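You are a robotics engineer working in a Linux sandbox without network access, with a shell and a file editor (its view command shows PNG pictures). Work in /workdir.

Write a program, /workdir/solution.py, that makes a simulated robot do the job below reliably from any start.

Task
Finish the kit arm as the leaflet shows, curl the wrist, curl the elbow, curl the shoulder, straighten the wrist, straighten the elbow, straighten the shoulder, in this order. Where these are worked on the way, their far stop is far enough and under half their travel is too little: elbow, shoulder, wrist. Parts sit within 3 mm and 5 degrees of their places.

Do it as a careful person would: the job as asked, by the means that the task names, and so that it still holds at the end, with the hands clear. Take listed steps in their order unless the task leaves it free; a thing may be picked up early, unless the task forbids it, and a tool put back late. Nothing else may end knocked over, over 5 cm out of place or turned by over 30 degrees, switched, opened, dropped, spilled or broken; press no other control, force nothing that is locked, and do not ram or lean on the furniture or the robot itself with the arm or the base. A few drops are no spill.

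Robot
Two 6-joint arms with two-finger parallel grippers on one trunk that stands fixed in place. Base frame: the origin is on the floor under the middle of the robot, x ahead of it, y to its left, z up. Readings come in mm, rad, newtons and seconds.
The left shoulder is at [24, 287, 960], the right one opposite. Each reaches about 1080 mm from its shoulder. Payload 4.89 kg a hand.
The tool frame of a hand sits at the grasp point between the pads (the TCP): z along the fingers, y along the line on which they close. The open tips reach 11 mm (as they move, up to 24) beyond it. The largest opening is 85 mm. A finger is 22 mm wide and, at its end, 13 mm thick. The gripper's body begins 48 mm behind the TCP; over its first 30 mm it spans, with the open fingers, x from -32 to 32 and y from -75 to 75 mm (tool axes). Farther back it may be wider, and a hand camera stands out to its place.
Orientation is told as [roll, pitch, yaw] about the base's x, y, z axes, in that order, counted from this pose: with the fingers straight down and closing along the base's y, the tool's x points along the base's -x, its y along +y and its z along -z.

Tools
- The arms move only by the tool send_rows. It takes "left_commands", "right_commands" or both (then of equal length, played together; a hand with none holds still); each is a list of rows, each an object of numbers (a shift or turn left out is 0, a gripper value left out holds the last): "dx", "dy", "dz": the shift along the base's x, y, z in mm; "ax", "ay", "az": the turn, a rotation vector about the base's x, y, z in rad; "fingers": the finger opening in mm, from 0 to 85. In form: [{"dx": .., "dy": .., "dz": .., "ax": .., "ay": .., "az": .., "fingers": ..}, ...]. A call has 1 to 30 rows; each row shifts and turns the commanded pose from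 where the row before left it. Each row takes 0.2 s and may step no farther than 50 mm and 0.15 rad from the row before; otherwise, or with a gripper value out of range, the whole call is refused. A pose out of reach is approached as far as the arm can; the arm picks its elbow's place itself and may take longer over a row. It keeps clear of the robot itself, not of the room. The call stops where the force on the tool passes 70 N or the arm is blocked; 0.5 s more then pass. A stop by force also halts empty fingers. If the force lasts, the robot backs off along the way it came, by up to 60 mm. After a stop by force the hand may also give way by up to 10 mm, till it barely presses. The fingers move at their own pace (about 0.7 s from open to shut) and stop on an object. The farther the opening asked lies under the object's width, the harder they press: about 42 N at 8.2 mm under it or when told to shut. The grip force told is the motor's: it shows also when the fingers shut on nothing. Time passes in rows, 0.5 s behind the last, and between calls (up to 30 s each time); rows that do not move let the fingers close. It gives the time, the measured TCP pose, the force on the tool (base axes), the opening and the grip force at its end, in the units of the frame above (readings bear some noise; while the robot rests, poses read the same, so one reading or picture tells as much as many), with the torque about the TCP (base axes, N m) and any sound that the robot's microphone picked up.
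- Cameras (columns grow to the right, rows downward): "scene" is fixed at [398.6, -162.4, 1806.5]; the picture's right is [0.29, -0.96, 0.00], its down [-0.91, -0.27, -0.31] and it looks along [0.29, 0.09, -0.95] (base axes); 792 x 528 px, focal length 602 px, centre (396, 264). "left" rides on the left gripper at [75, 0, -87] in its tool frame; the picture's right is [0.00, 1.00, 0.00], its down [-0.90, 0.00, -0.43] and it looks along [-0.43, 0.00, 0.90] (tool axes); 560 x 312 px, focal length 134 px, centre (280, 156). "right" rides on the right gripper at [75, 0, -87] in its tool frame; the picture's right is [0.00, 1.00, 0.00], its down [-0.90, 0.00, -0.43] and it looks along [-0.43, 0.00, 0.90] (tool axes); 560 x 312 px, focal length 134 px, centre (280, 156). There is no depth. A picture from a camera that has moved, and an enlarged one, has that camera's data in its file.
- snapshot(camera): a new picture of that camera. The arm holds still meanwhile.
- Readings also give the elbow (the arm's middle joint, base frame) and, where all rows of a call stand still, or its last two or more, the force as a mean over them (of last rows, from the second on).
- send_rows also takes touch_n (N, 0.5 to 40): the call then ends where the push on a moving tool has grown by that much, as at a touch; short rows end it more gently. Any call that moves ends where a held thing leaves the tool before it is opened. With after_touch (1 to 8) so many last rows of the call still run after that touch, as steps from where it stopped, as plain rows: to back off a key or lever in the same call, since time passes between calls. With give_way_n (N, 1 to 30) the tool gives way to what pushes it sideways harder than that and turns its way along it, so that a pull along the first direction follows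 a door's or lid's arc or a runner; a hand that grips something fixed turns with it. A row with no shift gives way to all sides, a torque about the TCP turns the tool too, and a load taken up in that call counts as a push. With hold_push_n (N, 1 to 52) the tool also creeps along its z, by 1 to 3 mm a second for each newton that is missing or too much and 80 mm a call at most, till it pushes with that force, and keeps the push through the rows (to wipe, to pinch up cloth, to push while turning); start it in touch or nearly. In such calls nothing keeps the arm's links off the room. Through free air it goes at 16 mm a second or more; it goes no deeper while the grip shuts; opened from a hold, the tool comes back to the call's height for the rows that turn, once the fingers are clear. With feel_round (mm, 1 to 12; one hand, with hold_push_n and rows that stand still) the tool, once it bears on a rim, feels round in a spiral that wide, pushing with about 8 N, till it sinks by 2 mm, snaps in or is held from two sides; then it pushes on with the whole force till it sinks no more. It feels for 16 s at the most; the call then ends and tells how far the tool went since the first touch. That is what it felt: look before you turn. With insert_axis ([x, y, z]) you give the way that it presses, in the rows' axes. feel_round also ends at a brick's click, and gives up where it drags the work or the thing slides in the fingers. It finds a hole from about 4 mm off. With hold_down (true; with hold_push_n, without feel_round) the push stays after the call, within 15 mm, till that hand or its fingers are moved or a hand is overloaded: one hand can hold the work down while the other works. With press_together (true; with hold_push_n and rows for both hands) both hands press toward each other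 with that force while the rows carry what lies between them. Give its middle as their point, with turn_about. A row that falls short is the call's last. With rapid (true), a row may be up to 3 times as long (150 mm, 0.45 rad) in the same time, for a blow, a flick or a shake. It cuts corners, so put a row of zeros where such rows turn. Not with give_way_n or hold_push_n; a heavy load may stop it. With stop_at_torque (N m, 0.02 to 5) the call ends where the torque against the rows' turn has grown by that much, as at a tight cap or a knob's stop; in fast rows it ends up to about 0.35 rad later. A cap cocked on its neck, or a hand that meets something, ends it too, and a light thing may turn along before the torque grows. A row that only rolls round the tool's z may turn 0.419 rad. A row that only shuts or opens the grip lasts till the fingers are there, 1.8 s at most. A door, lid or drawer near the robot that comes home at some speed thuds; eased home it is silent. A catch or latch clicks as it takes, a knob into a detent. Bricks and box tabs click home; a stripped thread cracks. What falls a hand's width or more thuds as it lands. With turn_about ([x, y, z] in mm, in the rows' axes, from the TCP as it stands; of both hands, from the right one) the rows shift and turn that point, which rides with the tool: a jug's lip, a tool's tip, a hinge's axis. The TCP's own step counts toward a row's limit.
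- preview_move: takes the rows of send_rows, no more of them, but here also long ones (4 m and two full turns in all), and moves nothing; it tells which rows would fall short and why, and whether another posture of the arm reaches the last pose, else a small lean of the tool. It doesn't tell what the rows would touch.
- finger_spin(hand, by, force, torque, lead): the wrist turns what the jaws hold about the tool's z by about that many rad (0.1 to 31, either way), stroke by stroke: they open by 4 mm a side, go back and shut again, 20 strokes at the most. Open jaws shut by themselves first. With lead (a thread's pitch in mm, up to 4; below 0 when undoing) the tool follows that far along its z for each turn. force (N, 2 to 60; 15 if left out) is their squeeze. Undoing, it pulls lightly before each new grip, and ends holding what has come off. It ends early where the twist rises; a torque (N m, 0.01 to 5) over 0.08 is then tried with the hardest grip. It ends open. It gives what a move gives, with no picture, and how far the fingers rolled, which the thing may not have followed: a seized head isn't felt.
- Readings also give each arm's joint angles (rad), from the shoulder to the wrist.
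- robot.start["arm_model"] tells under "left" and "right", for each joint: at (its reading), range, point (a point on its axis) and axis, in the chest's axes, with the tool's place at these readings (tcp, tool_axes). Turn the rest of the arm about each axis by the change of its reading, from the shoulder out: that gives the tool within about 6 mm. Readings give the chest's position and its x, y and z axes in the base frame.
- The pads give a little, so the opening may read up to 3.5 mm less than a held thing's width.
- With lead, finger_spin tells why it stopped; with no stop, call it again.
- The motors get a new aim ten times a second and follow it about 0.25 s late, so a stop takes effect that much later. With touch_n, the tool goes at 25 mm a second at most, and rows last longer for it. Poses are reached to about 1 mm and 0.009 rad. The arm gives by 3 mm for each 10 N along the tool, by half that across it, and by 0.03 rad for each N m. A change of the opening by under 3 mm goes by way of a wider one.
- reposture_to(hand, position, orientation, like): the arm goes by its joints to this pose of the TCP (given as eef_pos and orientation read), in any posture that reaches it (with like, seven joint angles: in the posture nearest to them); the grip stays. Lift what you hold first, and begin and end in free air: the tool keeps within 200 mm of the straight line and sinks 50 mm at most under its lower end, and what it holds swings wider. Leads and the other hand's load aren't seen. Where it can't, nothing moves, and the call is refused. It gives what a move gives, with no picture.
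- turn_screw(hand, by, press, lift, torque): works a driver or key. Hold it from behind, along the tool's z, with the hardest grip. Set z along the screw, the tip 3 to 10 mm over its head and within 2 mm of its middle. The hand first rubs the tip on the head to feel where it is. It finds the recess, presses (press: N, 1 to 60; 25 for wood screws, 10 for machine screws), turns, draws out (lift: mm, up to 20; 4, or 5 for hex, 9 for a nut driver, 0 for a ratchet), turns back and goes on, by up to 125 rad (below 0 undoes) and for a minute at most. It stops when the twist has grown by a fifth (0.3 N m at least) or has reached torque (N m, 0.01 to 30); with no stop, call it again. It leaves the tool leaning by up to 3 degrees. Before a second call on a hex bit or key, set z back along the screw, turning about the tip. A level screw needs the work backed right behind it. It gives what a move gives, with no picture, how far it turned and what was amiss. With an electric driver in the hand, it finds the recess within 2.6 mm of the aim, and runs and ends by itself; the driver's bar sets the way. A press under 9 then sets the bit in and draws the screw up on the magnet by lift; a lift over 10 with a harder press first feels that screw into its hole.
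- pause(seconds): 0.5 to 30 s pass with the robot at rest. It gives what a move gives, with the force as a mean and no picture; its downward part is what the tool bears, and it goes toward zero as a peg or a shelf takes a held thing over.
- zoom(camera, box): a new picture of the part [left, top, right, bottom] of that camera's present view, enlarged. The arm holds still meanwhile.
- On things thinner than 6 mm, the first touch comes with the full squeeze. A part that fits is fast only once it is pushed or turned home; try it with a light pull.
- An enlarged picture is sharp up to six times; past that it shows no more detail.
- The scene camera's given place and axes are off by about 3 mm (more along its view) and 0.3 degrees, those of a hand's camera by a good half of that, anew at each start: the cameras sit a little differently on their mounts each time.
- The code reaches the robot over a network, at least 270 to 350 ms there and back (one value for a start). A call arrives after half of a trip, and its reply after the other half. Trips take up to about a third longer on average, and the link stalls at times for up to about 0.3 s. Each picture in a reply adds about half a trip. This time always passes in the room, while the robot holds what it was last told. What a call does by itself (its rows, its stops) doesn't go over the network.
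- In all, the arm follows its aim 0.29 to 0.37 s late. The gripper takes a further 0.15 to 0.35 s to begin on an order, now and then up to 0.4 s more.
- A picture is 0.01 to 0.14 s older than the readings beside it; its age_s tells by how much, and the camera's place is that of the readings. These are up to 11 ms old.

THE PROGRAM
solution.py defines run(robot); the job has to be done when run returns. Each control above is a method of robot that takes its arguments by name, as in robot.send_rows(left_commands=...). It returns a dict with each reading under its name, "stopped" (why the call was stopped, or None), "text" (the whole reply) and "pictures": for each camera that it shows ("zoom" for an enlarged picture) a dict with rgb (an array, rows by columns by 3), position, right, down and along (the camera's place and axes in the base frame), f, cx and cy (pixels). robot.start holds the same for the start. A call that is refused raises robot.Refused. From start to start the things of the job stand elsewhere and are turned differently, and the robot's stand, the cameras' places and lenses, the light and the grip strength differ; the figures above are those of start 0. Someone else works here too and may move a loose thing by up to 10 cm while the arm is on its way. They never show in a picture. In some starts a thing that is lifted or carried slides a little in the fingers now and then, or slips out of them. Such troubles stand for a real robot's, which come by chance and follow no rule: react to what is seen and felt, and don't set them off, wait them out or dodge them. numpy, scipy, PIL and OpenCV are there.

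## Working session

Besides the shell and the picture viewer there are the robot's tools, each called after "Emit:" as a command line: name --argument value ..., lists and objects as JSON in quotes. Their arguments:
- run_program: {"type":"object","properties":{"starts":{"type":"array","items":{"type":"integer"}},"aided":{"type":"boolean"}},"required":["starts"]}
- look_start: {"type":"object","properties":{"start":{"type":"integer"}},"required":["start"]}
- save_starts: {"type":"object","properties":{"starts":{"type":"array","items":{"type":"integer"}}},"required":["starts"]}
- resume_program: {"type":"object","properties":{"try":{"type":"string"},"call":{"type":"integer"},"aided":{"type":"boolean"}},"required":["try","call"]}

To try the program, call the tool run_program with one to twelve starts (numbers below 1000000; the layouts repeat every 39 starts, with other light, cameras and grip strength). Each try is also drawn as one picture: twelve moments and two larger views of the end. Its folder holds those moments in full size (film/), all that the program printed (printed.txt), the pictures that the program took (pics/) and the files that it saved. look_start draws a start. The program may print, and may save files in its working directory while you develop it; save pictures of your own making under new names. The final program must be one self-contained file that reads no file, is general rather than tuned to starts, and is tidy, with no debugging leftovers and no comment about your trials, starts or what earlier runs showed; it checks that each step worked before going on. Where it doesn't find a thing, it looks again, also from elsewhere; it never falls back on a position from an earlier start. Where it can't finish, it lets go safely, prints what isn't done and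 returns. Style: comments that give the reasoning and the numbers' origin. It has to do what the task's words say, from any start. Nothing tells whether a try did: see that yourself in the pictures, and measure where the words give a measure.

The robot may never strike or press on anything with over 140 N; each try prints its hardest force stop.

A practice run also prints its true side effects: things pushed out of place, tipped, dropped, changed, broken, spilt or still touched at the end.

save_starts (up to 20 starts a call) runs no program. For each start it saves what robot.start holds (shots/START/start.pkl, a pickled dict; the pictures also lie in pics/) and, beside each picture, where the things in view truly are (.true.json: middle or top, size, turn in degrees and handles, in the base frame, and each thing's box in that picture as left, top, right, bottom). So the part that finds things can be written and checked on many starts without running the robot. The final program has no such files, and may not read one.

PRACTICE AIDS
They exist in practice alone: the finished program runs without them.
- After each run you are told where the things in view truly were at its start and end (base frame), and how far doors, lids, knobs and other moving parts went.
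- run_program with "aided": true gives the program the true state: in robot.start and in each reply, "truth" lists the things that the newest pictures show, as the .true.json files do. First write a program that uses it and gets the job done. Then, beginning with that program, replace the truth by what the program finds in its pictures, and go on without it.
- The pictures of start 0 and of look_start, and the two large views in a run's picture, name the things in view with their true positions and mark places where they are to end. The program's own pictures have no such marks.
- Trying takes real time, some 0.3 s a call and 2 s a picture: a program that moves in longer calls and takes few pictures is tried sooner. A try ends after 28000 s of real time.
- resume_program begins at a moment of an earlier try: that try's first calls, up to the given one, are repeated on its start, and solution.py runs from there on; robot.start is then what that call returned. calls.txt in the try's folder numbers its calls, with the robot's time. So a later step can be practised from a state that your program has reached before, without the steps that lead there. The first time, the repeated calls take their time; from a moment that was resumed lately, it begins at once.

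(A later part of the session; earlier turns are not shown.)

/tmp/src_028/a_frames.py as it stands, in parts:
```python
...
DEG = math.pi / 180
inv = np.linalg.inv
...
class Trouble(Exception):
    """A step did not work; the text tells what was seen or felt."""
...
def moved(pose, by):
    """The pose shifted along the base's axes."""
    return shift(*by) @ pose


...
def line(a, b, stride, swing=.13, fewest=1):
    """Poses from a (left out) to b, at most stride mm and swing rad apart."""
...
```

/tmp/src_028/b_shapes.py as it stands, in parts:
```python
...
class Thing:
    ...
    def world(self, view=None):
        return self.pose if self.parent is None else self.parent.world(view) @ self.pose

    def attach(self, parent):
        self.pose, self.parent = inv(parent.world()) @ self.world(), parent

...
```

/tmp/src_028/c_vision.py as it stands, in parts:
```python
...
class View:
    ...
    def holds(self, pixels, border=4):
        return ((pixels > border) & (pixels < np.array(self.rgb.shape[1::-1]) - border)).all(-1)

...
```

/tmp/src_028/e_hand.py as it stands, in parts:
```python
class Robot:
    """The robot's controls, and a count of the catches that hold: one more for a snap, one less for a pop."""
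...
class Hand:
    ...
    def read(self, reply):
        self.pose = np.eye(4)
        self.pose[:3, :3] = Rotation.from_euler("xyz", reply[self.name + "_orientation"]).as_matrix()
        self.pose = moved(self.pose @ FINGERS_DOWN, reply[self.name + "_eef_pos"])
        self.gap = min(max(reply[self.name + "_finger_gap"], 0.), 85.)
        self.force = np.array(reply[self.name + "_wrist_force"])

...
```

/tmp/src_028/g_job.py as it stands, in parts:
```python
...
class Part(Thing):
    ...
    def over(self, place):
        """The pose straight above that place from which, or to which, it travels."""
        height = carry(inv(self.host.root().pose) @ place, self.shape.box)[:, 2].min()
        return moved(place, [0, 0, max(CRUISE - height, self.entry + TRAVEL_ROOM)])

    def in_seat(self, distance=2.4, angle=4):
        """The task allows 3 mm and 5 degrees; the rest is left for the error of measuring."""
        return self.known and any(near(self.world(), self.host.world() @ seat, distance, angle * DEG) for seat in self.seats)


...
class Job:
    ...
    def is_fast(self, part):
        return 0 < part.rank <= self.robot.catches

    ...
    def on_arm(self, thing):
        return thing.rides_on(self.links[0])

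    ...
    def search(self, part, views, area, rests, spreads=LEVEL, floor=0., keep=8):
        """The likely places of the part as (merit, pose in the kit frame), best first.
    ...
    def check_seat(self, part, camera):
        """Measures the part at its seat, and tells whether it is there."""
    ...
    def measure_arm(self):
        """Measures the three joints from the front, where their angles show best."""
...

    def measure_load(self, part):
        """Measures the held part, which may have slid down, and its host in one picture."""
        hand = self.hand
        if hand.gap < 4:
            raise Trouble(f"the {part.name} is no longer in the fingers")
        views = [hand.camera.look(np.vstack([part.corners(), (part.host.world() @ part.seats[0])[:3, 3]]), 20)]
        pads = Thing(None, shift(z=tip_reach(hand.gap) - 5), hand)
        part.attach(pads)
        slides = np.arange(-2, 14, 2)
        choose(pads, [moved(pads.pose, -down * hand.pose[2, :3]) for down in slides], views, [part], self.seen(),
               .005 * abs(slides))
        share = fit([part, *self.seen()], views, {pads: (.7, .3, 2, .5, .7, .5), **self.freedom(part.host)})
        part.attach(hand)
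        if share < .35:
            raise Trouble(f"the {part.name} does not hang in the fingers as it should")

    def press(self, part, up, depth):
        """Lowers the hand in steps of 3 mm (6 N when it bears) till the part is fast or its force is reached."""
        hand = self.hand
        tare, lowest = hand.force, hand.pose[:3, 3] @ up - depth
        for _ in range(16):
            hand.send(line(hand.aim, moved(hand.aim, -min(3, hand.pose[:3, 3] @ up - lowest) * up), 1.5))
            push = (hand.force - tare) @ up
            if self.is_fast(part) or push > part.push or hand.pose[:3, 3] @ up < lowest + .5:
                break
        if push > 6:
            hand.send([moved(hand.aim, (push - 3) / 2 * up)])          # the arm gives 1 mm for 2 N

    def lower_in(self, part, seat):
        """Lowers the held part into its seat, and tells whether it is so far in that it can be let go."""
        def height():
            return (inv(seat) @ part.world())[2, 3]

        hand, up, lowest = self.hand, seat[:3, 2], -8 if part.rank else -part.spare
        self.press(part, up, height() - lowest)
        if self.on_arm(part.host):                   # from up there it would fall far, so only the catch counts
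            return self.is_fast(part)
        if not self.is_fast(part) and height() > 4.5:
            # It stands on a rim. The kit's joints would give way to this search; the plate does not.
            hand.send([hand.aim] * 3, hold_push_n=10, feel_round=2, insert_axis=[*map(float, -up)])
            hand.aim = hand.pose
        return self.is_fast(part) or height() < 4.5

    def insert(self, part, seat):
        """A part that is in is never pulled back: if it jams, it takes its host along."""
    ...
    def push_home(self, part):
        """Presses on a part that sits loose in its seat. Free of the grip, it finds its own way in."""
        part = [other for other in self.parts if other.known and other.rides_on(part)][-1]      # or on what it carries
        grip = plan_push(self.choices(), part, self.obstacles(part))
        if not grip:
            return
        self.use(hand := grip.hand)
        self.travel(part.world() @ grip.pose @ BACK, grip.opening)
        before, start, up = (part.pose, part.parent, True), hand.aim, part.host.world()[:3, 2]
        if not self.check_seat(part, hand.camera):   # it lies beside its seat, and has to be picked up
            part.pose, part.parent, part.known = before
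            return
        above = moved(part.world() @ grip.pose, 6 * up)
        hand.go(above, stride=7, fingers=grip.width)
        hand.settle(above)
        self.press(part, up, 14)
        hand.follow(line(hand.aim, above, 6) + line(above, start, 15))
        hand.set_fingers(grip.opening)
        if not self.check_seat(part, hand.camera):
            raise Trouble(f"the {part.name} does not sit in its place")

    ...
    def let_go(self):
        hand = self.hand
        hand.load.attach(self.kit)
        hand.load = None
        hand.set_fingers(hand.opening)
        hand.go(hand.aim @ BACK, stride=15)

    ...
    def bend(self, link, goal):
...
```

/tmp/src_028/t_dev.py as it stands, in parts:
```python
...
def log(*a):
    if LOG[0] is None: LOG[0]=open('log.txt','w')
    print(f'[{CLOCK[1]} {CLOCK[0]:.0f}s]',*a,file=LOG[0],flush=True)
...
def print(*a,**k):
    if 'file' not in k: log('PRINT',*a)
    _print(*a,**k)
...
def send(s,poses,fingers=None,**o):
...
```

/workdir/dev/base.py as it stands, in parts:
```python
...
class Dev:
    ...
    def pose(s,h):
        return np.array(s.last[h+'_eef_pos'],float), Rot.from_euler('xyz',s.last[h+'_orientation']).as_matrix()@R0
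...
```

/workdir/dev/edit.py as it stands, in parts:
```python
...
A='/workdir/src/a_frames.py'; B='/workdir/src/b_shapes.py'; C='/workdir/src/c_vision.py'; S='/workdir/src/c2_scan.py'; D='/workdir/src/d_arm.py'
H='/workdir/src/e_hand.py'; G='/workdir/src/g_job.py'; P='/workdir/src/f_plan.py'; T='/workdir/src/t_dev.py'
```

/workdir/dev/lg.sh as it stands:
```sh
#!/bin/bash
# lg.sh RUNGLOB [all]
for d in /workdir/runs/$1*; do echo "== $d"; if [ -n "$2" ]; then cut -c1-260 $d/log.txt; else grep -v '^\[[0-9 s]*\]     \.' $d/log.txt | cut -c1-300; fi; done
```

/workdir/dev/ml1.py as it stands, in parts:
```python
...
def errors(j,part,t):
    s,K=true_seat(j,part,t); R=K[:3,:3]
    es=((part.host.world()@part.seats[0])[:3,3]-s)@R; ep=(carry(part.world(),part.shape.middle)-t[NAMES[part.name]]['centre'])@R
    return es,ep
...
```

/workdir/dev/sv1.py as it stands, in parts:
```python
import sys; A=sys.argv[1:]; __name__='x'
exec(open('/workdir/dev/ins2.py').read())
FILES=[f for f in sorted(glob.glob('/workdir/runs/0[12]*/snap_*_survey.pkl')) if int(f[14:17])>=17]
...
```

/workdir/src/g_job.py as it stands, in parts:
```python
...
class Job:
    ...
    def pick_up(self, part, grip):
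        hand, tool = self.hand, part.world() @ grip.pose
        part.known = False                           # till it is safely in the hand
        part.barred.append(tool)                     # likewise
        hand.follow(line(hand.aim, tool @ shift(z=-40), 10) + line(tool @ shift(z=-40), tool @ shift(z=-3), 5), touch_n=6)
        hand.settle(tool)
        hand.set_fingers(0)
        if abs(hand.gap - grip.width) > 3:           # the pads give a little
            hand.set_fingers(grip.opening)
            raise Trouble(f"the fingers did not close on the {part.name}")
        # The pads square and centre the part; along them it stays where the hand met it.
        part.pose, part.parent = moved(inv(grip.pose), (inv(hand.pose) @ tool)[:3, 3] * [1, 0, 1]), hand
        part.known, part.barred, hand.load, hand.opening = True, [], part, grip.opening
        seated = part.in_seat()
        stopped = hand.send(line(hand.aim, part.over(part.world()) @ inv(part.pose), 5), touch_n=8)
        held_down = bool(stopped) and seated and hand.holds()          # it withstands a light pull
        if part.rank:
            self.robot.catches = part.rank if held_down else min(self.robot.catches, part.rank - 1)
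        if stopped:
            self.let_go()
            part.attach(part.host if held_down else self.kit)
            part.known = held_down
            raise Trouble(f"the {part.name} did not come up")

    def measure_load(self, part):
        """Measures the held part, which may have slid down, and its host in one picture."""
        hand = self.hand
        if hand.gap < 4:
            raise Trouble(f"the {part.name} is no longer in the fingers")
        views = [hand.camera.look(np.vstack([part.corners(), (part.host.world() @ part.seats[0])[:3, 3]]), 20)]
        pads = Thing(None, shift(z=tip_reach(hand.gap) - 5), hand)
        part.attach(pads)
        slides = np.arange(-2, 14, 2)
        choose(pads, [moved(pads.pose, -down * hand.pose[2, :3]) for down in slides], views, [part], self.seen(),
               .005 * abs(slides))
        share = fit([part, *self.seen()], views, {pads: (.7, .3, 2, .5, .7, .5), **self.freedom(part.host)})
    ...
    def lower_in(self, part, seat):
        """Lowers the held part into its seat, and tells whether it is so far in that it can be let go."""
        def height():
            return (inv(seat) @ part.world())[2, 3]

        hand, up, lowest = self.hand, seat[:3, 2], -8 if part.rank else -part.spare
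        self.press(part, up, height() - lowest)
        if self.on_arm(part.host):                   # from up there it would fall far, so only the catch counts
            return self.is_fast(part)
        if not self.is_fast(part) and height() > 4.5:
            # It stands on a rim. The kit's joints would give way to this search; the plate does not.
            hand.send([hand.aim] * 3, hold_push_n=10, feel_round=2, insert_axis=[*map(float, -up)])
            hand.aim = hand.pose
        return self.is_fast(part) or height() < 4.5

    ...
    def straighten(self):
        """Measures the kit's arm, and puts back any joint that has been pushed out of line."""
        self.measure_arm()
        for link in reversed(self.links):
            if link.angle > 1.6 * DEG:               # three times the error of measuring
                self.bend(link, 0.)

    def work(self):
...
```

```bash
cd /workdir; python3 - <<'EOF'
import sys
sys.path.insert(0,'/workdir/dev'); from edit import *
sub(G,'''        seated = part.in_seat()
        stopped = hand.send(line(hand.aim, part.over(part.world()) @ inv(part.pose), 5), touch_n=8)
        held_down = bool(stopped) and seated and hand.holds()          # it withstands a light pull
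        if part.rank:
            self.robot.catches = part.rank if held_down else min(self.robot.catches, part.rank - 1)
        if stopped:
            self.let_go()
            part.attach(part.host if held_down else self.kit)
            part.known = held_down
            raise Trouble(f"the {part.name} did not come up")
''','''        if part.rank:
            self.robot.catches = min(self.robot.catches, part.rank - 1)
            if part.in_seat() and self.withstands_pull(part):
                self.let_go()
                self.check_seat(part, hand.camera)
                raise Trouble(f"the {part.name} is fast already")
        if stopped := hand.send(line(hand.aim, part.over(part.world()) @ inv(part.pose), 5), touch_n=8):
            self.let_go()
            part.known = False
            raise Trouble(f"the {part.name} did not come up: {stopped}")

    def withstands_pull(self, part):
        """Tries the gripped part in its seat, since a snap may go unheard. 8 N are more than a press leaves on it."""
        hand, catches = self.hand, self.robot.catches
        stopped = hand.send(line(hand.aim, moved(hand.aim, 7 * part.host.world()[:3, 2]), 1), touch_n=8)
        fast = bool(stopped) and hand.holds() and self.robot.catches == catches      # it neither slipped nor popped
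        self.robot.catches = part.rank if fast else catches
        return fast
''')
sub(G,'''        if self.on_arm(part.host):                   # from up there it would fall far, so only the catch counts
            return self.is_fast(part)
''','''        if self.on_arm(part.host):                   # from up there it would fall far, so only the catch counts
            return self.is_fast(part) or abs(height()) < 2.5 and self.withstands_pull(part)
''')
sub(G,'''        """Measures the kit's arm, and puts back any joint that has been pushed out of line."""
        self.measure_arm()
        for link in reversed(self.links):
            if link.angle > 1.6 * DEG:               # three times the error of measuring
                self.bend(link, 0.)
''','''        """Measures the kit's arm, and puts back the joints that keep the claw off its place, the worst first."""
        self.measure_arm()
        for _ in self.links:
            # The claw's middle lies so many mm over the pivots. Of the 3 mm allowed, 0.4 are left for errors.
            leans = np.multiply([link.angle for link in self.links], (216, 131, 61))
            if leans.sum() > 2.6:
                self.bend(self.links[leans.argmax()], 0.)
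''')
EOF
cat > src/t_deaf.py <<'EOF'

_call = Robot.call
def _deaf(self, control, **k):
    before = self.catches
    r = _call(self, control, **k)
    done = self.__dict__.setdefault('deaf', set())
    if self.catches == before + 1 and self.catches not in done:
        done.add(self.catches); log('DEAF to snap', self.catches); self.catches = before
    return r
Robot.call = _deaf
EOF
grep -n "lower_in" src/t_dev.py | cut -c1-200; grep -h 'lower_in claw' runs/02[5-9]_*/log.txt | awk '{for(i=1;i<=NF;i++) if($i=="at") print $(i-1), $(i+3)}' | sort -k1,1 -k2,2n | tr '\n' ';' | sed 's/True //g'; grep -l 'heard: .*pop' runs/*/log.txt runs/*/printed.txt 2>/dev/null | head -3
```

```text
108:wrap('lower_in',lambda s,r,p,seat:f'{r} at {fmt(inv(seat)@p.world())} catches {s.robot.catches}')
False 4.0;False 4.9;False 5.4;False 6.7;False 7.0;False 7.3;False 8.1;False 9.3;-1.3;-1.3;-1.3;-1.3;-1.3;-1.2;-1.1;-1.1;-1.1;-1.1;-1.1;-1.0;-1.0;-1.0;-0.9;-0.9;-0.9;-0.9;-0.8;-0.8;-0.8;-0.7;-0.7;-0.6;-0.6;-0.6;-0.6;-0.6;-0.6;-0.5;-0.5;-0.5;-0.5;-0.5;-0.5;-0.5;-0.5;-0.5;-0.5;-0.5;-0.5;-0.5;-0.4;-0.4;-0.4;-0.4;-0.4;-0.4;-0.4;-0.4;-0.3;-0.3;-0.3;-0.2;-0.2;-0.2;-0.2;-0.2;-0.2;-0.1;-0.1;-0.1;-0.1;-0.0;0.0;0.1;0.1;0.1;0.1;0.1;0.2;0.3;0.3;0.3;0.3;0.4;0.5;0.6;1.0;2.1;runs/015_start2/log.txt
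runs/017_start1/log.txt
runs/017_start4/log.txt
```

```bash
cd /workdir; python3 - <<'EOF'
import sys
sys.path.insert(0,'/workdir/dev'); from edit import *
sub(G,'''abs(height()) < 2.5 and self.withstands_pull(part)''','''height() < 2.5 and self.withstands_pull(part)''')
EOF
sed -i "108a wrap('withstands_pull',lambda s,r,p:f'{r} catches {s.robot.catches}')" src/t_dev.py; dev/build.sh t_dev.py t_deaf.py; export OMP_NUM_THREADS=1 OPENBLAS_NUM_THREADS=1; python3 -m py_compile solution.py && echo ok; rm -rf __pycache__
```

```text
ok
```

Emit:
run_program --starts '[69,74,77,314,321,330]' --aided true

```text
start 69: the program ran to its end; ended at 2416 s after 647 calls; force stops 0; side effects: none; picture: runs/030_start69/film.png
truly, at the start (base frame, mm): green battery pack middle [513.0, 3.0, 751.0], turned 180.0 degrees; black servo board middle [507.0, 176.0, 751.0], turned -120.0 degrees; red receiver stick middle [604.0, -118.0, 751.0], turned 2.0 degrees; purple claw servo middle [569.0, -79.0, 758.0], turned 9.0 degrees; white claw middle [548.0, -154.0, 768.0], turned 7.0 degrees; wrist middle [658.0, 0.0, 997.0], turned to 0.0 degrees (shut 0.0, open 50.0); elbow middle [658.0, 0.0, 948.0], turned to 0.0 degrees (shut 0.0, open 80.0); shoulder middle [658.0, 0.0, 872.0], turned to 0.0 degrees (shut 0.0, open 30.0); flanged rod bearing middle [563.0, 291.0, 760.0], turned -90.0 degrees
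truly, at the end (base frame, mm): green battery pack middle [698.0, 105.0, 757.0], turned -90.0 degrees; black servo board middle [623.0, 105.0, 763.0], turned -90.0 degrees; red receiver stick middle [623.0, 99.0, 775.0], turned -90.0 degrees; purple claw servo middle [524.0, -16.0, 758.0], turned -90.0 degrees; white claw middle [524.0, -16.0, 786.0], turned -90.0 degrees; wrist middle [658.0, 0.0, 997.0], turned to 0.1 degrees (shut 0.0, open 50.0); elbow middle [658.0, 0.0, 948.0], turned to -0.0 degrees (shut 0.0, open 80.0); shoulder middle [658.0, 0.0, 872.0], turned to -0.0 degrees (shut 0.0, open 30.0)
truly, parts that move: wrist turns from 0 (shut) to 50 (open) degrees: 0 at the start, 0 to 0.5 on the way, 0.1 at the end; elbow turns from 0 (shut) to 80 (open) degrees: 0 at the start, 0 to 0.2 on the way, -0 at the end; shoulder turns from 0 (shut) to 30 (open) degrees: 0 at the start, 0 to 0.5 on the way, -0 at the end
the servo board is fast already
the receiver is fast already
the claw does not go in
the claw is no longer where it was
the claw is not to be seen
the claw is not to be seen
the claw is not to be seen
the claw is not to be seen
the claw is not to be seen
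stopped: the kit could not be finished
not done: fit the claw, curl the wrist, curl the elbow, curl the shoulder, straighten the wrist, straighten the elbow, straighten the shoulder

start 74: the program ran to its end; ended at 3104 s after 960 calls; force stops 0; side effects: none; picture: runs/030_start74/film.png
truly, at the start (base frame, mm): green battery pack middle [539.0, -163.0, 752.0], turned -15.0 degrees; black servo board middle [464.0, -11.0, 751.0], turned 71.0 degrees; red receiver stick middle [497.0, 154.0, 750.0], turned -120.0 degrees; purple claw servo middle [454.0, -75.0, 758.0], turned 61.0 degrees; white claw middle [624.0, -162.0, 769.0], turned 3.0 degrees; wrist middle [608.0, -50.0, 997.0], turned to 0.0 degrees (shut 0.0, open 50.0); elbow middle [608.0, -50.0, 948.0], turned to 0.0 degrees (shut 0.0, open 80.0); shoulder middle [608.0, -50.0, 872.0], turned to 0.0 degrees (shut 0.0, open 30.0); flanged rod bearing middle [513.0, 241.0, 760.0], turned -90.0 degrees; red thumb nut middle [573.0, 241.0, 748.0], turned 90.0 degrees; blue micro servo middle [633.0, 241.0, 758.0], turned -90.0 degrees; black bump stop middle [453.0, 241.0, 750.0], turned -90.0 degrees; flanged rod bearing middle [513.0, 303.0, 760.0], turned -90.0 degrees; red thumb nut middle [573.0, 303.0, 748.0], turned 90.0 degrees; limit switch module middle [633.0, 303.0, 755.0], turned -90.0 degrees; yellow pinion middle [693.0, 241.0, 749.0], turned -90.0 degrees
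truly, at the end (base frame, mm): green battery pack middle [648.0, 55.0, 757.0], turned -90.0 degrees; black servo board middle [573.0, 55.0, 764.0], turned -90.0 degrees; red receiver stick middle [573.0, 49.0, 776.0], turned -90.0 degrees; purple claw servo middle [474.0, 66.0, 758.0], turned 90.0 degrees; white claw middle [474.0, 66.0, 786.0], turned -90.0 degrees; wrist middle [608.0, -51.0, 997.0], turned to -0.0 degrees (shut 0.0, open 50.0); elbow middle [608.0, -50.0, 948.0], turned to 0.1 degrees (shut 0.0, open 80.0); shoulder middle [608.0, -50.0, 872.0], turned to 0.1 degrees (shut 0.0, open 30.0)
truly, parts that move: wrist turns from 0 (shut) to 50 (open) degrees: 0 at the start, 0 to 0.1 on the way, -0 at the end; elbow turns from 0 (shut) to 80 (open) degrees: 0 at the start, 0 to 0.1 on the way, 0.1 at the end; shoulder turns from 0 (shut) to 30 (open) degrees: 0 at the start, 0 to 0.1 on the way, 0.1 at the end
the servo board is fast already
the receiver is fast already
the left hand was stopped: stopped in row 2 (left hand): the held thing left the tool; the commanded pose is now the measured one
the claw does not go in
the right hand was stopped: stopped in row 10 (right hand): the held thing left the tool; the commanded pose is now the measured one
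the claw does not go in
the claw is no longer where it was
the claw is no longer where it was
the claw is not to be seen
the claw is no longer where it was
the claw is no longer where it was
the claw is no longer where it was
stopped: the kit could not be finished
not done: fit the claw, curl the wrist, curl the elbow, curl the shoulder, straighten the wrist, straighten the elbow, straighten the shoulder

start 77: the program ran to its end; ended at 2507 s after 707 calls; force stops 0; side effects: none; picture: runs/030_start77/film.png
truly, at the start (base frame, mm): green battery pack middle [450.0, -188.0, 752.0], turned 114.0 degrees; black servo board middle [641.0, 146.0, 751.0], turned 131.0 degrees; red receiver stick middle [383.0, -94.0, 750.0], turned -160.0 degrees; purple claw servo middle [454.0, -11.0, 758.0], turned -173.0 degrees; white claw middle [523.0, -6.0, 768.0], turned 126.0 degrees; wrist middle [607.0, -112.0, 997.0], turned to 0.0 degrees (shut 0.0, open 50.0); elbow middle [607.0, -112.0, 948.0], turned to 0.0 degrees (shut 0.0, open 80.0); shoulder middle [607.0, -112.0, 872.0], turned to 0.0 degrees (shut 0.0, open 30.0); kit arm leaflet middle [739.0, -294.0, 875.0], turned -132.0 degrees
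truly, at the end (base frame, mm): green battery pack middle [709.0, -66.0, 757.0], turned 46.0 degrees; black servo board middle [657.0, -12.0, 765.0], turned -135.0 degrees; red receiver stick middle [653.0, -16.0, 777.0], turned -135.0 degrees; white claw middle [499.0, -30.0, 786.0], turned -135.0 degrees; wrist middle [607.0, -112.0, 997.0], turned to 0.5 degrees (shut 0.0, open 50.0); elbow middle [607.0, -112.0, 948.0], turned to 0.0 degrees (shut 0.0, open 80.0); shoulder middle [607.0, -112.0, 872.0], turned to 0.0 degrees (shut 0.0, open 30.0)
truly, parts that move: wrist turns from 0 (shut) to 50 (open) degrees: 0 at the start, 0 to 0.8 on the way, 0.5 at the end; elbow turns from 0 (shut) to 80 (open) degrees: 0 at the start, 0 to 0.1 on the way, 0 at the end; shoulder turns from 0 (shut) to 30 (open) degrees: 0 at the start, 0 to 0 on the way, 0 at the end
the servo board is no longer where it was
the left hand was stopped: stopped in row 15 (left hand): the held thing left the tool; the commanded pose is now the measured one
the servo board is fast already
the receiver is fast already
the claw does not go in
the claw is no longer where it was
the claw is not to be seen
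the claw is not to be seen
the claw is not to be seen
the claw is not to be seen
the claw is not to be seen
stopped: the kit could not be finished
not done: fit the claw, curl the wrist, curl the elbow, curl the shoulder, straighten the wrist, straighten the elbow, straighten the shoulder

start 314: the program ran to its end; ended at 2452 s after 661 calls; force stops 0; side effects: none; picture: runs/030_start314/film.png
truly, at the start (base frame, mm): green battery pack middle [531.0, 77.0, 751.0], turned -118.0 degrees; black servo board middle [684.0, 242.0, 751.0], turned 161.0 degrees; red receiver stick middle [454.0, 49.0, 750.0], turned -106.0 degrees; purple claw servo middle [598.0, 110.0, 758.0], turned 117.0 degrees; white claw middle [457.0, -20.0, 768.0], turned 111.0 degrees; wrist middle [642.0, -6.0, 997.0], turned to 0.0 degrees (shut 0.0, open 50.0); elbow middle [642.0, -6.0, 948.0], turned to 0.0 degrees (shut 0.0, open 80.0); shoulder middle [642.0, -6.0, 872.0], turned to 0.0 degrees (shut 0.0, open 30.0); black bump stop middle [738.0, 310.0, 750.0], turned -135.0 degrees; flanged rod bearing middle [781.0, 267.0, 760.0], turned -135.0 degrees; black bump stop middle [782.0, 353.0, 750.0], turned -135.0 degrees; flanged rod bearing middle [825.0, 311.0, 760.0], turned -135.0 degrees; red thumb nut middle [823.0, 225.0, 748.0], turned 45.0 degrees
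truly, at the end (base frame, mm): green battery pack middle [745.0, 40.0, 757.0], turned 45.0 degrees; black servo board middle [691.0, 93.0, 764.0], turned -136.0 degrees; red receiver stick middle [687.0, 89.0, 776.0], turned 45.0 degrees; purple claw servo middle [537.0, 79.0, 758.0], turned -135.0 degrees; white claw middle [537.0, 79.0, 786.0], turned 45.0 degrees; wrist middle [642.0, -6.0, 997.0], turned to -0.0 degrees (shut 0.0, open 50.0); elbow middle [642.0, -6.0, 948.0], turned to -0.0 degrees (shut 0.0, open 80.0); shoulder middle [642.0, -6.0, 872.0], turned to -0.0 degrees (shut 0.0, open 30.0)
truly, parts that move: wrist turns from 0 (shut) to 50 (open) degrees: 0 at the start, 0 to 0 on the way, -0 at the end; elbow turns from 0 (shut) to 80 (open) degrees: 0 at the start, 0 to 0 on the way, -0 at the end; shoulder turns from 0 (shut) to 30 (open) degrees: 0 at the start, 0 to 0 on the way, -0 at the end
the servo board is fast already
the receiver is fast already
the claw does not go in
the claw is no longer where it was
the claw is not to be seen
the claw is not to be seen
the claw is not to be seen
the claw is not to be seen
the claw is not to be seen
stopped: the kit could not be finished
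not done: fit the claw, curl the wrist, curl the elbow, curl the shoulder, straighten the wrist, straighten the elbow, straighten the shoulder

start 321: the program ran to its end; ended at 2418 s after 664 calls; force stops 0; side effects: none; picture: runs/030_start321/film.png
truly, at the start (base frame, mm): green battery pack middle [404.0, -58.0, 751.0], turned -58.0 degrees; black servo board middle [442.0, 219.0, 751.0], turned 65.0 degrees; red receiver stick middle [411.0, -184.0, 750.0], turned 122.0 degrees; purple claw servo middle [390.0, -248.0, 758.0], turned 101.0 degrees; white claw middle [478.0, -112.0, 768.0], turned -89.0 degrees; wrist middle [558.0, 0.0, 997.0], turned to 0.0 degrees (shut 0.0, open 50.0); elbow middle [558.0, 0.0, 948.0], turned to 0.0 degrees (shut 0.0, open 80.0); shoulder middle [558.0, 0.0, 872.0], turned to 0.0 degrees (shut 0.0, open 30.0)
truly, at the end (base frame, mm): green battery pack middle [598.0, 105.0, 757.0], turned -90.0 degrees; black servo board middle [523.0, 105.0, 765.0], turned -90.0 degrees; red receiver stick middle [523.0, 98.0, 777.0], turned 90.0 degrees; purple claw servo middle [424.0, -13.0, 758.0], turned 90.0 degrees; white claw middle [424.0, -13.0, 786.0], turned 90.0 degrees; wrist middle [558.0, -1.0, 997.0], turned to 0.1 degrees (shut 0.0, open 50.0); elbow middle [558.0, 0.0, 948.0], turned to 0.1 degrees (shut 0.0, open 80.0); shoulder middle [558.0, 0.0, 872.0], turned to 0.2 degrees (shut 0.0, open 30.0)
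truly, parts that move: wrist turns from 0 (shut) to 50 (open) degrees: 0 at the start, 0 to 0.5 on the way, 0.1 at the end; elbow turns from 0 (shut) to 80 (open) degrees: 0 at the start, 0 to 0.4 on the way, 0.1 at the end; shoulder turns from 0 (shut) to 30 (open) degrees: 0 at the start, 0 to 0.3 on the way, 0.2 at the end
the servo board is fast already
the receiver is fast already
the claw servo does not go in
the claw does not go in
the claw is no longer where it was
the claw is not to be seen
the claw is not to be seen
the claw is not to be seen
the claw is not to be seen
the claw is not to be seen
stopped: the kit could not be finished
not done: fit the claw, curl the wrist, curl the elbow, curl the shoulder, straighten the wrist, straighten the elbow, straighten the shoulder

start 330: the program ran to its end; ended at 2770 s after 745 calls; force stops 0; side effects: none; picture: runs/030_start330/film.png
truly, at the start (base frame, mm): green battery pack middle [476.0, 25.0, 751.0], turned 17.0 degrees; black servo board middle [653.0, 167.0, 751.0], turned -129.0 degrees; red receiver stick middle [540.0, 123.0, 750.0], turned -32.0 degrees; purple claw servo middle [488.0, -105.0, 759.0], turned 0.0 degrees; white claw middle [393.0, -76.0, 768.0], turned -108.0 degrees; wrist middle [607.0, -41.0, 997.0], turned to 0.0 degrees (shut 0.0, open 50.0); elbow middle [607.0, -41.0, 948.0], turned to 0.0 degrees (shut 0.0, open 80.0); shoulder middle [607.0, -41.0, 872.0], turned to 0.0 degrees (shut 0.0, open 30.0); kit arm leaflet middle [740.0, -220.0, 875.0], turned -136.0 degrees
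truly, at the end (base frame, mm): green battery pack middle [709.0, 5.0, 757.0], turned -135.0 degrees; black servo board middle [656.0, 58.0, 764.0], turned -135.0 degrees; red receiver stick middle [652.0, 54.0, 776.0], turned -135.0 degrees; purple claw servo middle [501.0, 43.0, 758.0], turned -135.0 degrees; white claw middle [501.0, 43.0, 786.0], turned -135.0 degrees; wrist middle [607.0, -41.0, 997.0], turned to 0.0 degrees (shut 0.0, open 50.0); elbow middle [607.0, -41.0, 948.0], turned to 0.0 degrees (shut 0.0, open 80.0); shoulder middle [607.0, -41.0, 872.0], turned to 0.0 degrees (shut 0.0, open 30.0)
truly, parts that move: wrist turns from 0 (shut) to 50 (open) degrees: 0 at the start, 0 to 1 on the way, 0 at the end; elbow turns from 0 (shut) to 80 (open) degrees: 0 at the start, 0 to 0.1 on the way, 0 at the end; shoulder turns from 0 (shut) to 30 (open) degrees: 0 at the start, 0 to 0.2 on the way, 0 at the end
the servo board is fast already
the receiver is fast already
the claw servo does not go in
the claw does not go in
the claw is no longer where it was
the claw is no longer where it was
the claw is no longer where it was
the claw is not to be seen
the claw is no longer where it was
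the claw is no longer where it was
stopped: the kit could not be finished
not done: fit the claw, curl the wrist, curl the elbow, curl the shoulder, straighten the wrist, straighten the elbow, straighten the shoulder
```

```bash
cd /workdir; cp /tmp/final_a.py solution.py; md5sum solution.py; dev/lg.sh 030_start314 all | grep -v 'search\|free_hand' | grep -B4 -A1 'withstands_pull' | sed 's/T \[[^]]*\]//; s/the commanded pose.*//' | cut -c1-210 | head -30; grep -h -i 'heard:.*pop' runs/030_*/log.txt | sed 's/T \[[^]]*\]//' | cut -c1-170 | head -20
```

```text
dface74b092a2200d0ed37b334747927  solution.py
[87 182s]     . l 1   [690.7, 93.0, 775.5] F [0.5, -0.6, 0.7]  gap 57.8 0.0  
[88 185s]     . l 3  0.0 [691.0, 92.9, 775.7] F [0.2, -0.4, 0.9]  gap 46.3 22.8  
[89 187s]     . l 7 {'touch_n': 8}  [691.3, 92.9, 776.3] F [-0.4, 0.2, 1.5]  gap 46.3 22.8 stopped in row 6 (left hand): the force on the tool changed by as much as was asked; 
[90 189s]     . l 3  0.0 [691.3, 92.9, 776.3] F [-1.1, 0.1, 2.4]  gap 46.3 22.9  
[90 189s] withstands_pull servo board ->  True catches 1  cpu 0
[91 191s]     . l 3  57.8 [691.3, 92.9, 776.3] F [-0.5, -0.3, 0.2]  gap 57.9 0.0  
--
[140 280s]     . l 1   [687.8, 89.5, 796.1] F [0.1, -1.0, 0.4]  gap 48.1 0.1  
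[141 282s]     . l 3  0.0 [688.0, 89.5, 796.2] F [0.4, -1.0, 1.2]  gap 35.9 22.5  
[142 284s]     . l 7 {'touch_n': 8}  [687.4, 89.5, 798.3] F [0.3, -0.1, 2.0]  gap 35.9 22.8 stopped in row 7 (left hand): the force on the tool changed by as much as was asked; 
[143 286s]     . l 3  0.0 [687.3, 89.4, 798.2] F [-0.2, -0.4, 3.0]  gap 35.9 23.0  
[143 286s] withstands_pull receiver ->  True catches 2  cpu 0
[144 288s]     . l 3  48.0 [687.4, 89.4, 797.1] F [-0.5, 0.1, 0.8]  gap 48.0 0.0  
--
[170 337s]     . l 2   [642.1, -5.4, 1035.3] F [-3.6, 1.5, 17.8]  gap 12.1 22.9  
[171 338s]     . l 1   [642.2, -5.4, 1035.3] F [-3.4, 1.0, 2.9]  gap 12.1 22.4  
[172 341s]     . l 8 {'touch_n': 8}  [642.1, -5.4, 1035.3] F [-0.6, 0.0, -1.0]  gap 12.1 22.5 stopped in row 7 (left hand): the force on the tool changed by as much as was asked; 
[173 342s]     . l 3  0.0 [642.2, -5.4, 1035.3] F [-4.2, 1.1, -0.5]  gap 12.1 22.9  
[173 342s] withstands_pull claw servo ->  True catches 3  cpu 0
[173 342s] lower_in claw servo ->  True at 0.2 -0.2 -0.3 | 0.1 -0.0 0.1 catches 3  cpu 0
--
[195 385s]     . l 2   [642.3, -5.6, 1045.9] F [-5.1, -0.6, 11.2]  gap 19.0 23.0  
[196 386s]     . l 2   [642.2, -5.7, 1045.8] F [-5.6, 2.2, 17.4]  gap 19.0 23.0  
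[197 388s]     . l 1   [642.3, -5.6, 1045.8] F [-4.6, -0.9, 3.4]  gap 19.0 22.7  
[198 390s]     . l 8 {'touch_n': 8}  [642.6, -4.9, 1051.9] F [-2.2, -2.0, -1.1]  gap 19.0 22.5  heard: pop
[198 390s] withstands_pull claw ->  False catches 3  cpu 0
[198 390s] lower_in claw ->  False at 1.0 -0.3 5.8 | 0.1 -0.3 -0.1 catches 3  cpu 0
[198 390s]     . l 8 {'touch_n': 8}  [642.6, -4.9, 1051.9] F [-2.2, -2.0, -1.1]  gap 19.0 22.5  heard: pop
[165 337s]     . l 8 {'touch_n': 8}  [558.6, -2.4, 1036.9] F [-0.5, -0.1, 2.4]  gap 12.5 28.8 stopped in row 7 (left hand): the force on the tool changed by as much as wa
[223 472s]     . l 7 {'touch_n': 8}  [558.1, -0.2, 1052.8] F [-0.6, 0.4, -0.9]  gap 18.8 28.8  heard: pop
[138 269s]     . l 7 {'touch_n': 8}  [655.6, 51.4, 832.7] F [-0.8, -0.4, -0.1]  gap 36.0 42.8  heard: pop
[204 388s]     . l 7 {'touch_n': 8}  [607.0, -41.1, 1035.7] F [-0.9, -0.4, 2.5]  gap 12.2 43.1 stopped in row 6 (left hand): the force on the tool changed by as much as w
[258 498s]     . l 8 {'touch_n': 8}  [606.3, -41.9, 1050.2] F [0.5, -1.0, 0.9]  gap 18.9 42.6  heard: pop
[204 421s]     . r 8 {'touch_n': 8}  [657.5, -1.7, 1050.5] F [4.0, 0.3, -1.2]  gap 18.7 29.6  heard: pop
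[335 696s]     . r 7 {'touch_n': 8}  [608.3, -50.9, 1045.3] F [-0.4, -0.1, 1.3]  gap 18.8 28.3 stopped in row 7 (right hand): the force on the tool changed by as much as 
[239 521s]     . l 7 {'touch_n': 8}  [605.8, -112.2, 1050.1] F [1.6, -0.8, 0.3]  gap 19.0 20.0  heard: pop
```

```bash
cd /workdir; for n in 69 314 321 77; do echo "-- $n"; dev/lg.sh 030_start$n | grep 'check_seat servo board\|check_seat receiver\|withstands_pull servo board\|withstands_pull receiver' | head -12 | sed -E 's/^\[([0-9]+) [0-9]+s\] //; s/ (left|right) ->.*err \[[ ]*[^ ]+ +[^ ]+ +([^ ]+) *\].*/ z\2/; s/ ->.*//; s/check_seat //; s/withstands_pull.*/PULL/; s/servo board/B/; s/receiver/R/' | tr '\n' ';'; echo; done
python3 - <<'EOF'
import glob,re
import numpy as np
# TCP height at the hardest press of each push_home, and what followed it
res={}
for f in sorted(glob.glob('/workdir/runs/0[23]*/log.txt')):
    L=open(f).read().split('\n')
    for i,l in enumerate(L):
        m=re.search(r'\] push_home (.*?) ->',l)
        if not m: continue
        rows=[];j=i-2
        while j>0 and ('    . ' in L[j] or 'DEAF' in L[j]):
            q=re.search(r'\[\S+, \S+, (\S+)\] F \[\S+, \S+, (\S+)\]',L[j])
            if q: rows.append((float(q[2]),float(q[1]),'snap' in L[j]))
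            j-=1
        if rows:
            F,z,_=max(rows); res.setdefault((m[1],any(r[2] for r in rows)),[]).append((f.split('/')[-2][1:3]+'_'+f.split('start')[1][:-8],round(F),z))
for k,v in res.items():
    print(k,len(v), v if not k[1] or len(v)<6 else (np.percentile([x[2] for x in v],[0,10,50,90,100]).round(1),np.percentile([x[1] for x in v],[0,50,100])))
EOF
grep -h 'lower_in claw' runs/030*/log.txt runs/02[0-4]*/log.txt | awk '{for(i=1;i<=NF;i++) if($i=="at") {z=$(i+3); if (z>2||z<-2) print $(i-1), z, $(NF-2)}}' | tr '\n' ';'
```

```text
-- 69
B z-0.5;B z-0.3;B z-0.5;PULL;B z-0.1;R z0.3;R z-0.4;R z0.1;PULL;R z-0.9;
-- 314
B z-0.7;B z-0.7;B z-0.8;PULL;B z0.1;R z-1.2;R z-0.9;R z0.4;PULL;R z-2.1;
-- 321
B z0.4;B z-0.3;B z-0.;PULL;B z0.1;R z-0.2;R z-0.9;R z0.4;PULL;R z-3.1;
-- 77
B z0.1;B z0.2;B z-0.1;PULL;B z-0.3;R z-0.8;R z-0.7;R z0.;PULL;R z-3.5;
('receiver', False) 14 [('20_40', 26, 809.7), ('20_40', 25, 809.8), ('25_254', 24, 804.4), ('25_254', 0, 855.4), ('25_254', 30, 804.0), ('25_254', 26, 804.4), ('25_254', 0, 856.9), ('25_254', 24, 803.8), ('25_254', 0, 857.9), ('30_314', 30, 804.6), ('30_321', 26, 804.4), ('30_330', 30, 804.6), ('30_74', 25, 806.2), ('30_77', 25, 804.8)]
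('receiver', True) 37 (array([804.4, 804.7, 805. , 805.9, 807.9]), array([ 8., 10., 31.]))
('battery', False) 1 [('20_80', 12, 792.0)]
('claw servo', False) 1 [('20_97', 0, 1050.8)]
('servo board', False) 7 [('29_76', 0, 848.5), ('30_314', 24, 795.8), ('30_321', 25, 795.7), ('30_330', 30, 795.7), ('30_69', 26, 795.7), ('30_74', 29, 795.8), ('30_77', 29, 795.8)]
False 5.8 3;False 6.4 3;False 4.9 3;False 3.9 3;False 6.6 3;False 5.4 3;False 5.4 3;False 5.1 3;False 4.9 3;True 4.3 3;False 5.2 3;False 4.7 3;True 4.4 3;
```

```bash
cd /workdir; python3 - <<'EOF'
import sys
sys.path.insert(0,'/workdir/dev'); from edit import *
src=open('/workdir/src/g_job.py').read()
a=src.index('''        if part.rank:
            self.robot.catches = min(self.robot.catches, part.rank - 1)''')
b=src.index('''    def measure_load(self, part):''')
src=src[:a]+'''        stopped = hand.send(line(hand.aim, part.over(part.world()) @ inv(part.pose), 5), touch_n=8)
        if part.rank:
            self.robot.catches = min(self.robot.catches, part.rank - 1)
        if stopped:
            self.let_go()
            part.known = False
            raise Trouble(f"the {part.name} did not come up: {stopped}")

'''+src[b:]
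open('/workdir/src/g_job.py','w').write(src)
sub(G,'''    def press(self, part, up, depth):
        """Lowers the hand in steps of 3 mm (6 N when it bears) till the part is fast or its force is reached."""
        hand = self.hand
        tare, lowest = hand.force, hand.pose[:3, 3] @ up - depth
        for _ in range(16):
            hand.send(line(hand.aim, moved(hand.aim, -min(3, hand.pose[:3, 3] @ up - lowest) * up), 1.5))
            push = (hand.force - tare) @ up
            if self.is_fast(part) or push > part.push or hand.pose[:3, 3] @ up < lowest + .5:
                break
        if push > 6:
''','''    def press(self, part, up, height, lowest):
        """Lowers the hand in steps of 3 mm (6 N when it bears) till the part is fast or its force is reached.

        height tells how far the hand is over where it has the part home. A part that bears the whole force
        down there is fast, even if no snap was heard; one on a rim stands 4 mm higher or more.
        A pull would be no test, since the catches give way at some 8 N.
        """
        hand, tare = self.hand, self.hand.force
        for _ in range(16):
            hand.send(line(hand.aim, moved(hand.aim, -min(3, height() - lowest) * up), 1.5))
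            push = (hand.force - tare) @ up
            if self.is_fast(part) or push > part.push or height() < lowest + .5:
                break
        on_fingers = hand.load and part.spare < 1    # they may meet the host before the part is home
        if push > part.push and abs(height()) < 2.5 and not on_fingers:
            self.robot.catches = max(self.robot.catches, part.rank)
        if push > 6:
''')
sub(G,'''        hand, up, lowest = self.hand, seat[:3, 2], -8 if part.rank else -part.spare
        self.press(part, up, height() - lowest)
''','''        hand, up = self.hand, seat[:3, 2]
        self.press(part, up, height, -8 if part.rank else -part.spare)
''')
sub(G,'''            return self.is_fast(part) or height() < 2.5 and self.withstands_pull(part)
''','''            return self.is_fast(part)
''')
sub(G,'''        above = moved(part.world() @ grip.pose, 6 * up)
''','''        above, home = moved(part.world() @ grip.pose, 6 * up), part.host.world() @ part.seats[0] @ grip.pose
''')
sub(G,'''        self.press(part, up, 14)
''','''        self.press(part, up, lambda: (hand.pose - home)[:3, 3] @ up, -8)
''')
EOF
diff /tmp/src_028/g_job.py src/g_job.py; grep -h 'lower_in servo board' runs/0[23]*/log.txt | awk '{for(i=1;i<=NF;i++) if($i=="at") print $(i+3), $(NF-2)}' | sort -n | awk '$2==0' | tr '\n' ';'
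```

```text
511d510
<         seated = part.in_seat()
513d511
<         held_down = bool(stopped) and seated and hand.holds()          # it withstands a light pull
515c513
<             self.robot.catches = part.rank if held_down else min(self.robot.catches, part.rank - 1)
---
>             self.robot.catches = min(self.robot.catches, part.rank - 1)
518,520c516,517
<             part.attach(part.host if held_down else self.kit)
<             part.known = held_down
<             raise Trouble(f"the {part.name} did not come up")
---
>             part.known = False
>             raise Trouble(f"the {part.name} did not come up: {stopped}")
538,541c535,542
<     def press(self, part, up, depth):
<         """Lowers the hand in steps of 3 mm (6 N when it bears) till the part is fast or its force is reached."""
<         hand = self.hand
<         tare, lowest = hand.force, hand.pose[:3, 3] @ up - depth
---
>     def press(self, part, up, height, lowest):
>         """Lowers the hand in steps of 3 mm (6 N when it bears) till the part is fast or its force is reached.
> 
>         height tells how far the hand is over where it has the part home. A part that bears the whole force
>         down there is fast, even if no snap was heard; one on a rim stands 4 mm higher or more.
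>         A pull would be no test, since the catches give way at some 8 N.
>         """
>         hand, tare = self.hand, self.hand.force
543c544
<             hand.send(line(hand.aim, moved(hand.aim, -min(3, hand.pose[:3, 3] @ up - lowest) * up), 1.5))
---
>             hand.send(line(hand.aim, moved(hand.aim, -min(3, height() - lowest) * up), 1.5))
545c546
<             if self.is_fast(part) or push > part.push or hand.pose[:3, 3] @ up < lowest + .5:
---
>             if self.is_fast(part) or push > part.push or height() < lowest + .5:
546a548,550
>         on_fingers = hand.load and part.spare < 1    # they may meet the host before the part is home
>         if push > part.push and abs(height()) < 2.5 and not on_fingers:
>             self.robot.catches = max(self.robot.catches, part.rank)
555,556c559,560
<         hand, up, lowest = self.hand, seat[:3, 2], -8 if part.rank else -part.spare
<         self.press(part, up, height() - lowest)
---
>         hand, up = self.hand, seat[:3, 2]
>         self.press(part, up, height, -8 if part.rank else -part.spare)
604c608
<         above = moved(part.world() @ grip.pose, 6 * up)
---
>         above, home = moved(part.world() @ grip.pose, 6 * up), part.host.world() @ part.seats[0] @ grip.pose
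607c611
<         self.press(part, up, 14)
---
>         self.press(part, up, lambda: (hand.pose - home)[:3, 3] @ up, -8)
741c745
<         """Measures the kit's arm, and puts back any joint that has been pushed out of line."""
---
>         """Measures the kit's arm, and puts back the joints that keep the claw off its place, the worst first."""
743,745c747,751
<         for link in reversed(self.links):
<             if link.angle > 1.6 * DEG:               # three times the error of measuring
<                 self.bend(link, 0.)
---
>         for _ in self.links:
>             # The claw's middle lies so many mm over the pivots. Of the 3 mm allowed, 0.4 are left for errors.
>             leans = np.multiply([link.angle for link in self.links], (216, 131, 61))
>             if leans.sum() > 2.6:
>                 self.bend(self.links[leans.argmax()], 0.)
-7.5 0;-5.3 0;-2.0 0;-0.4 0;-0.4 0;-0.1 0;
```

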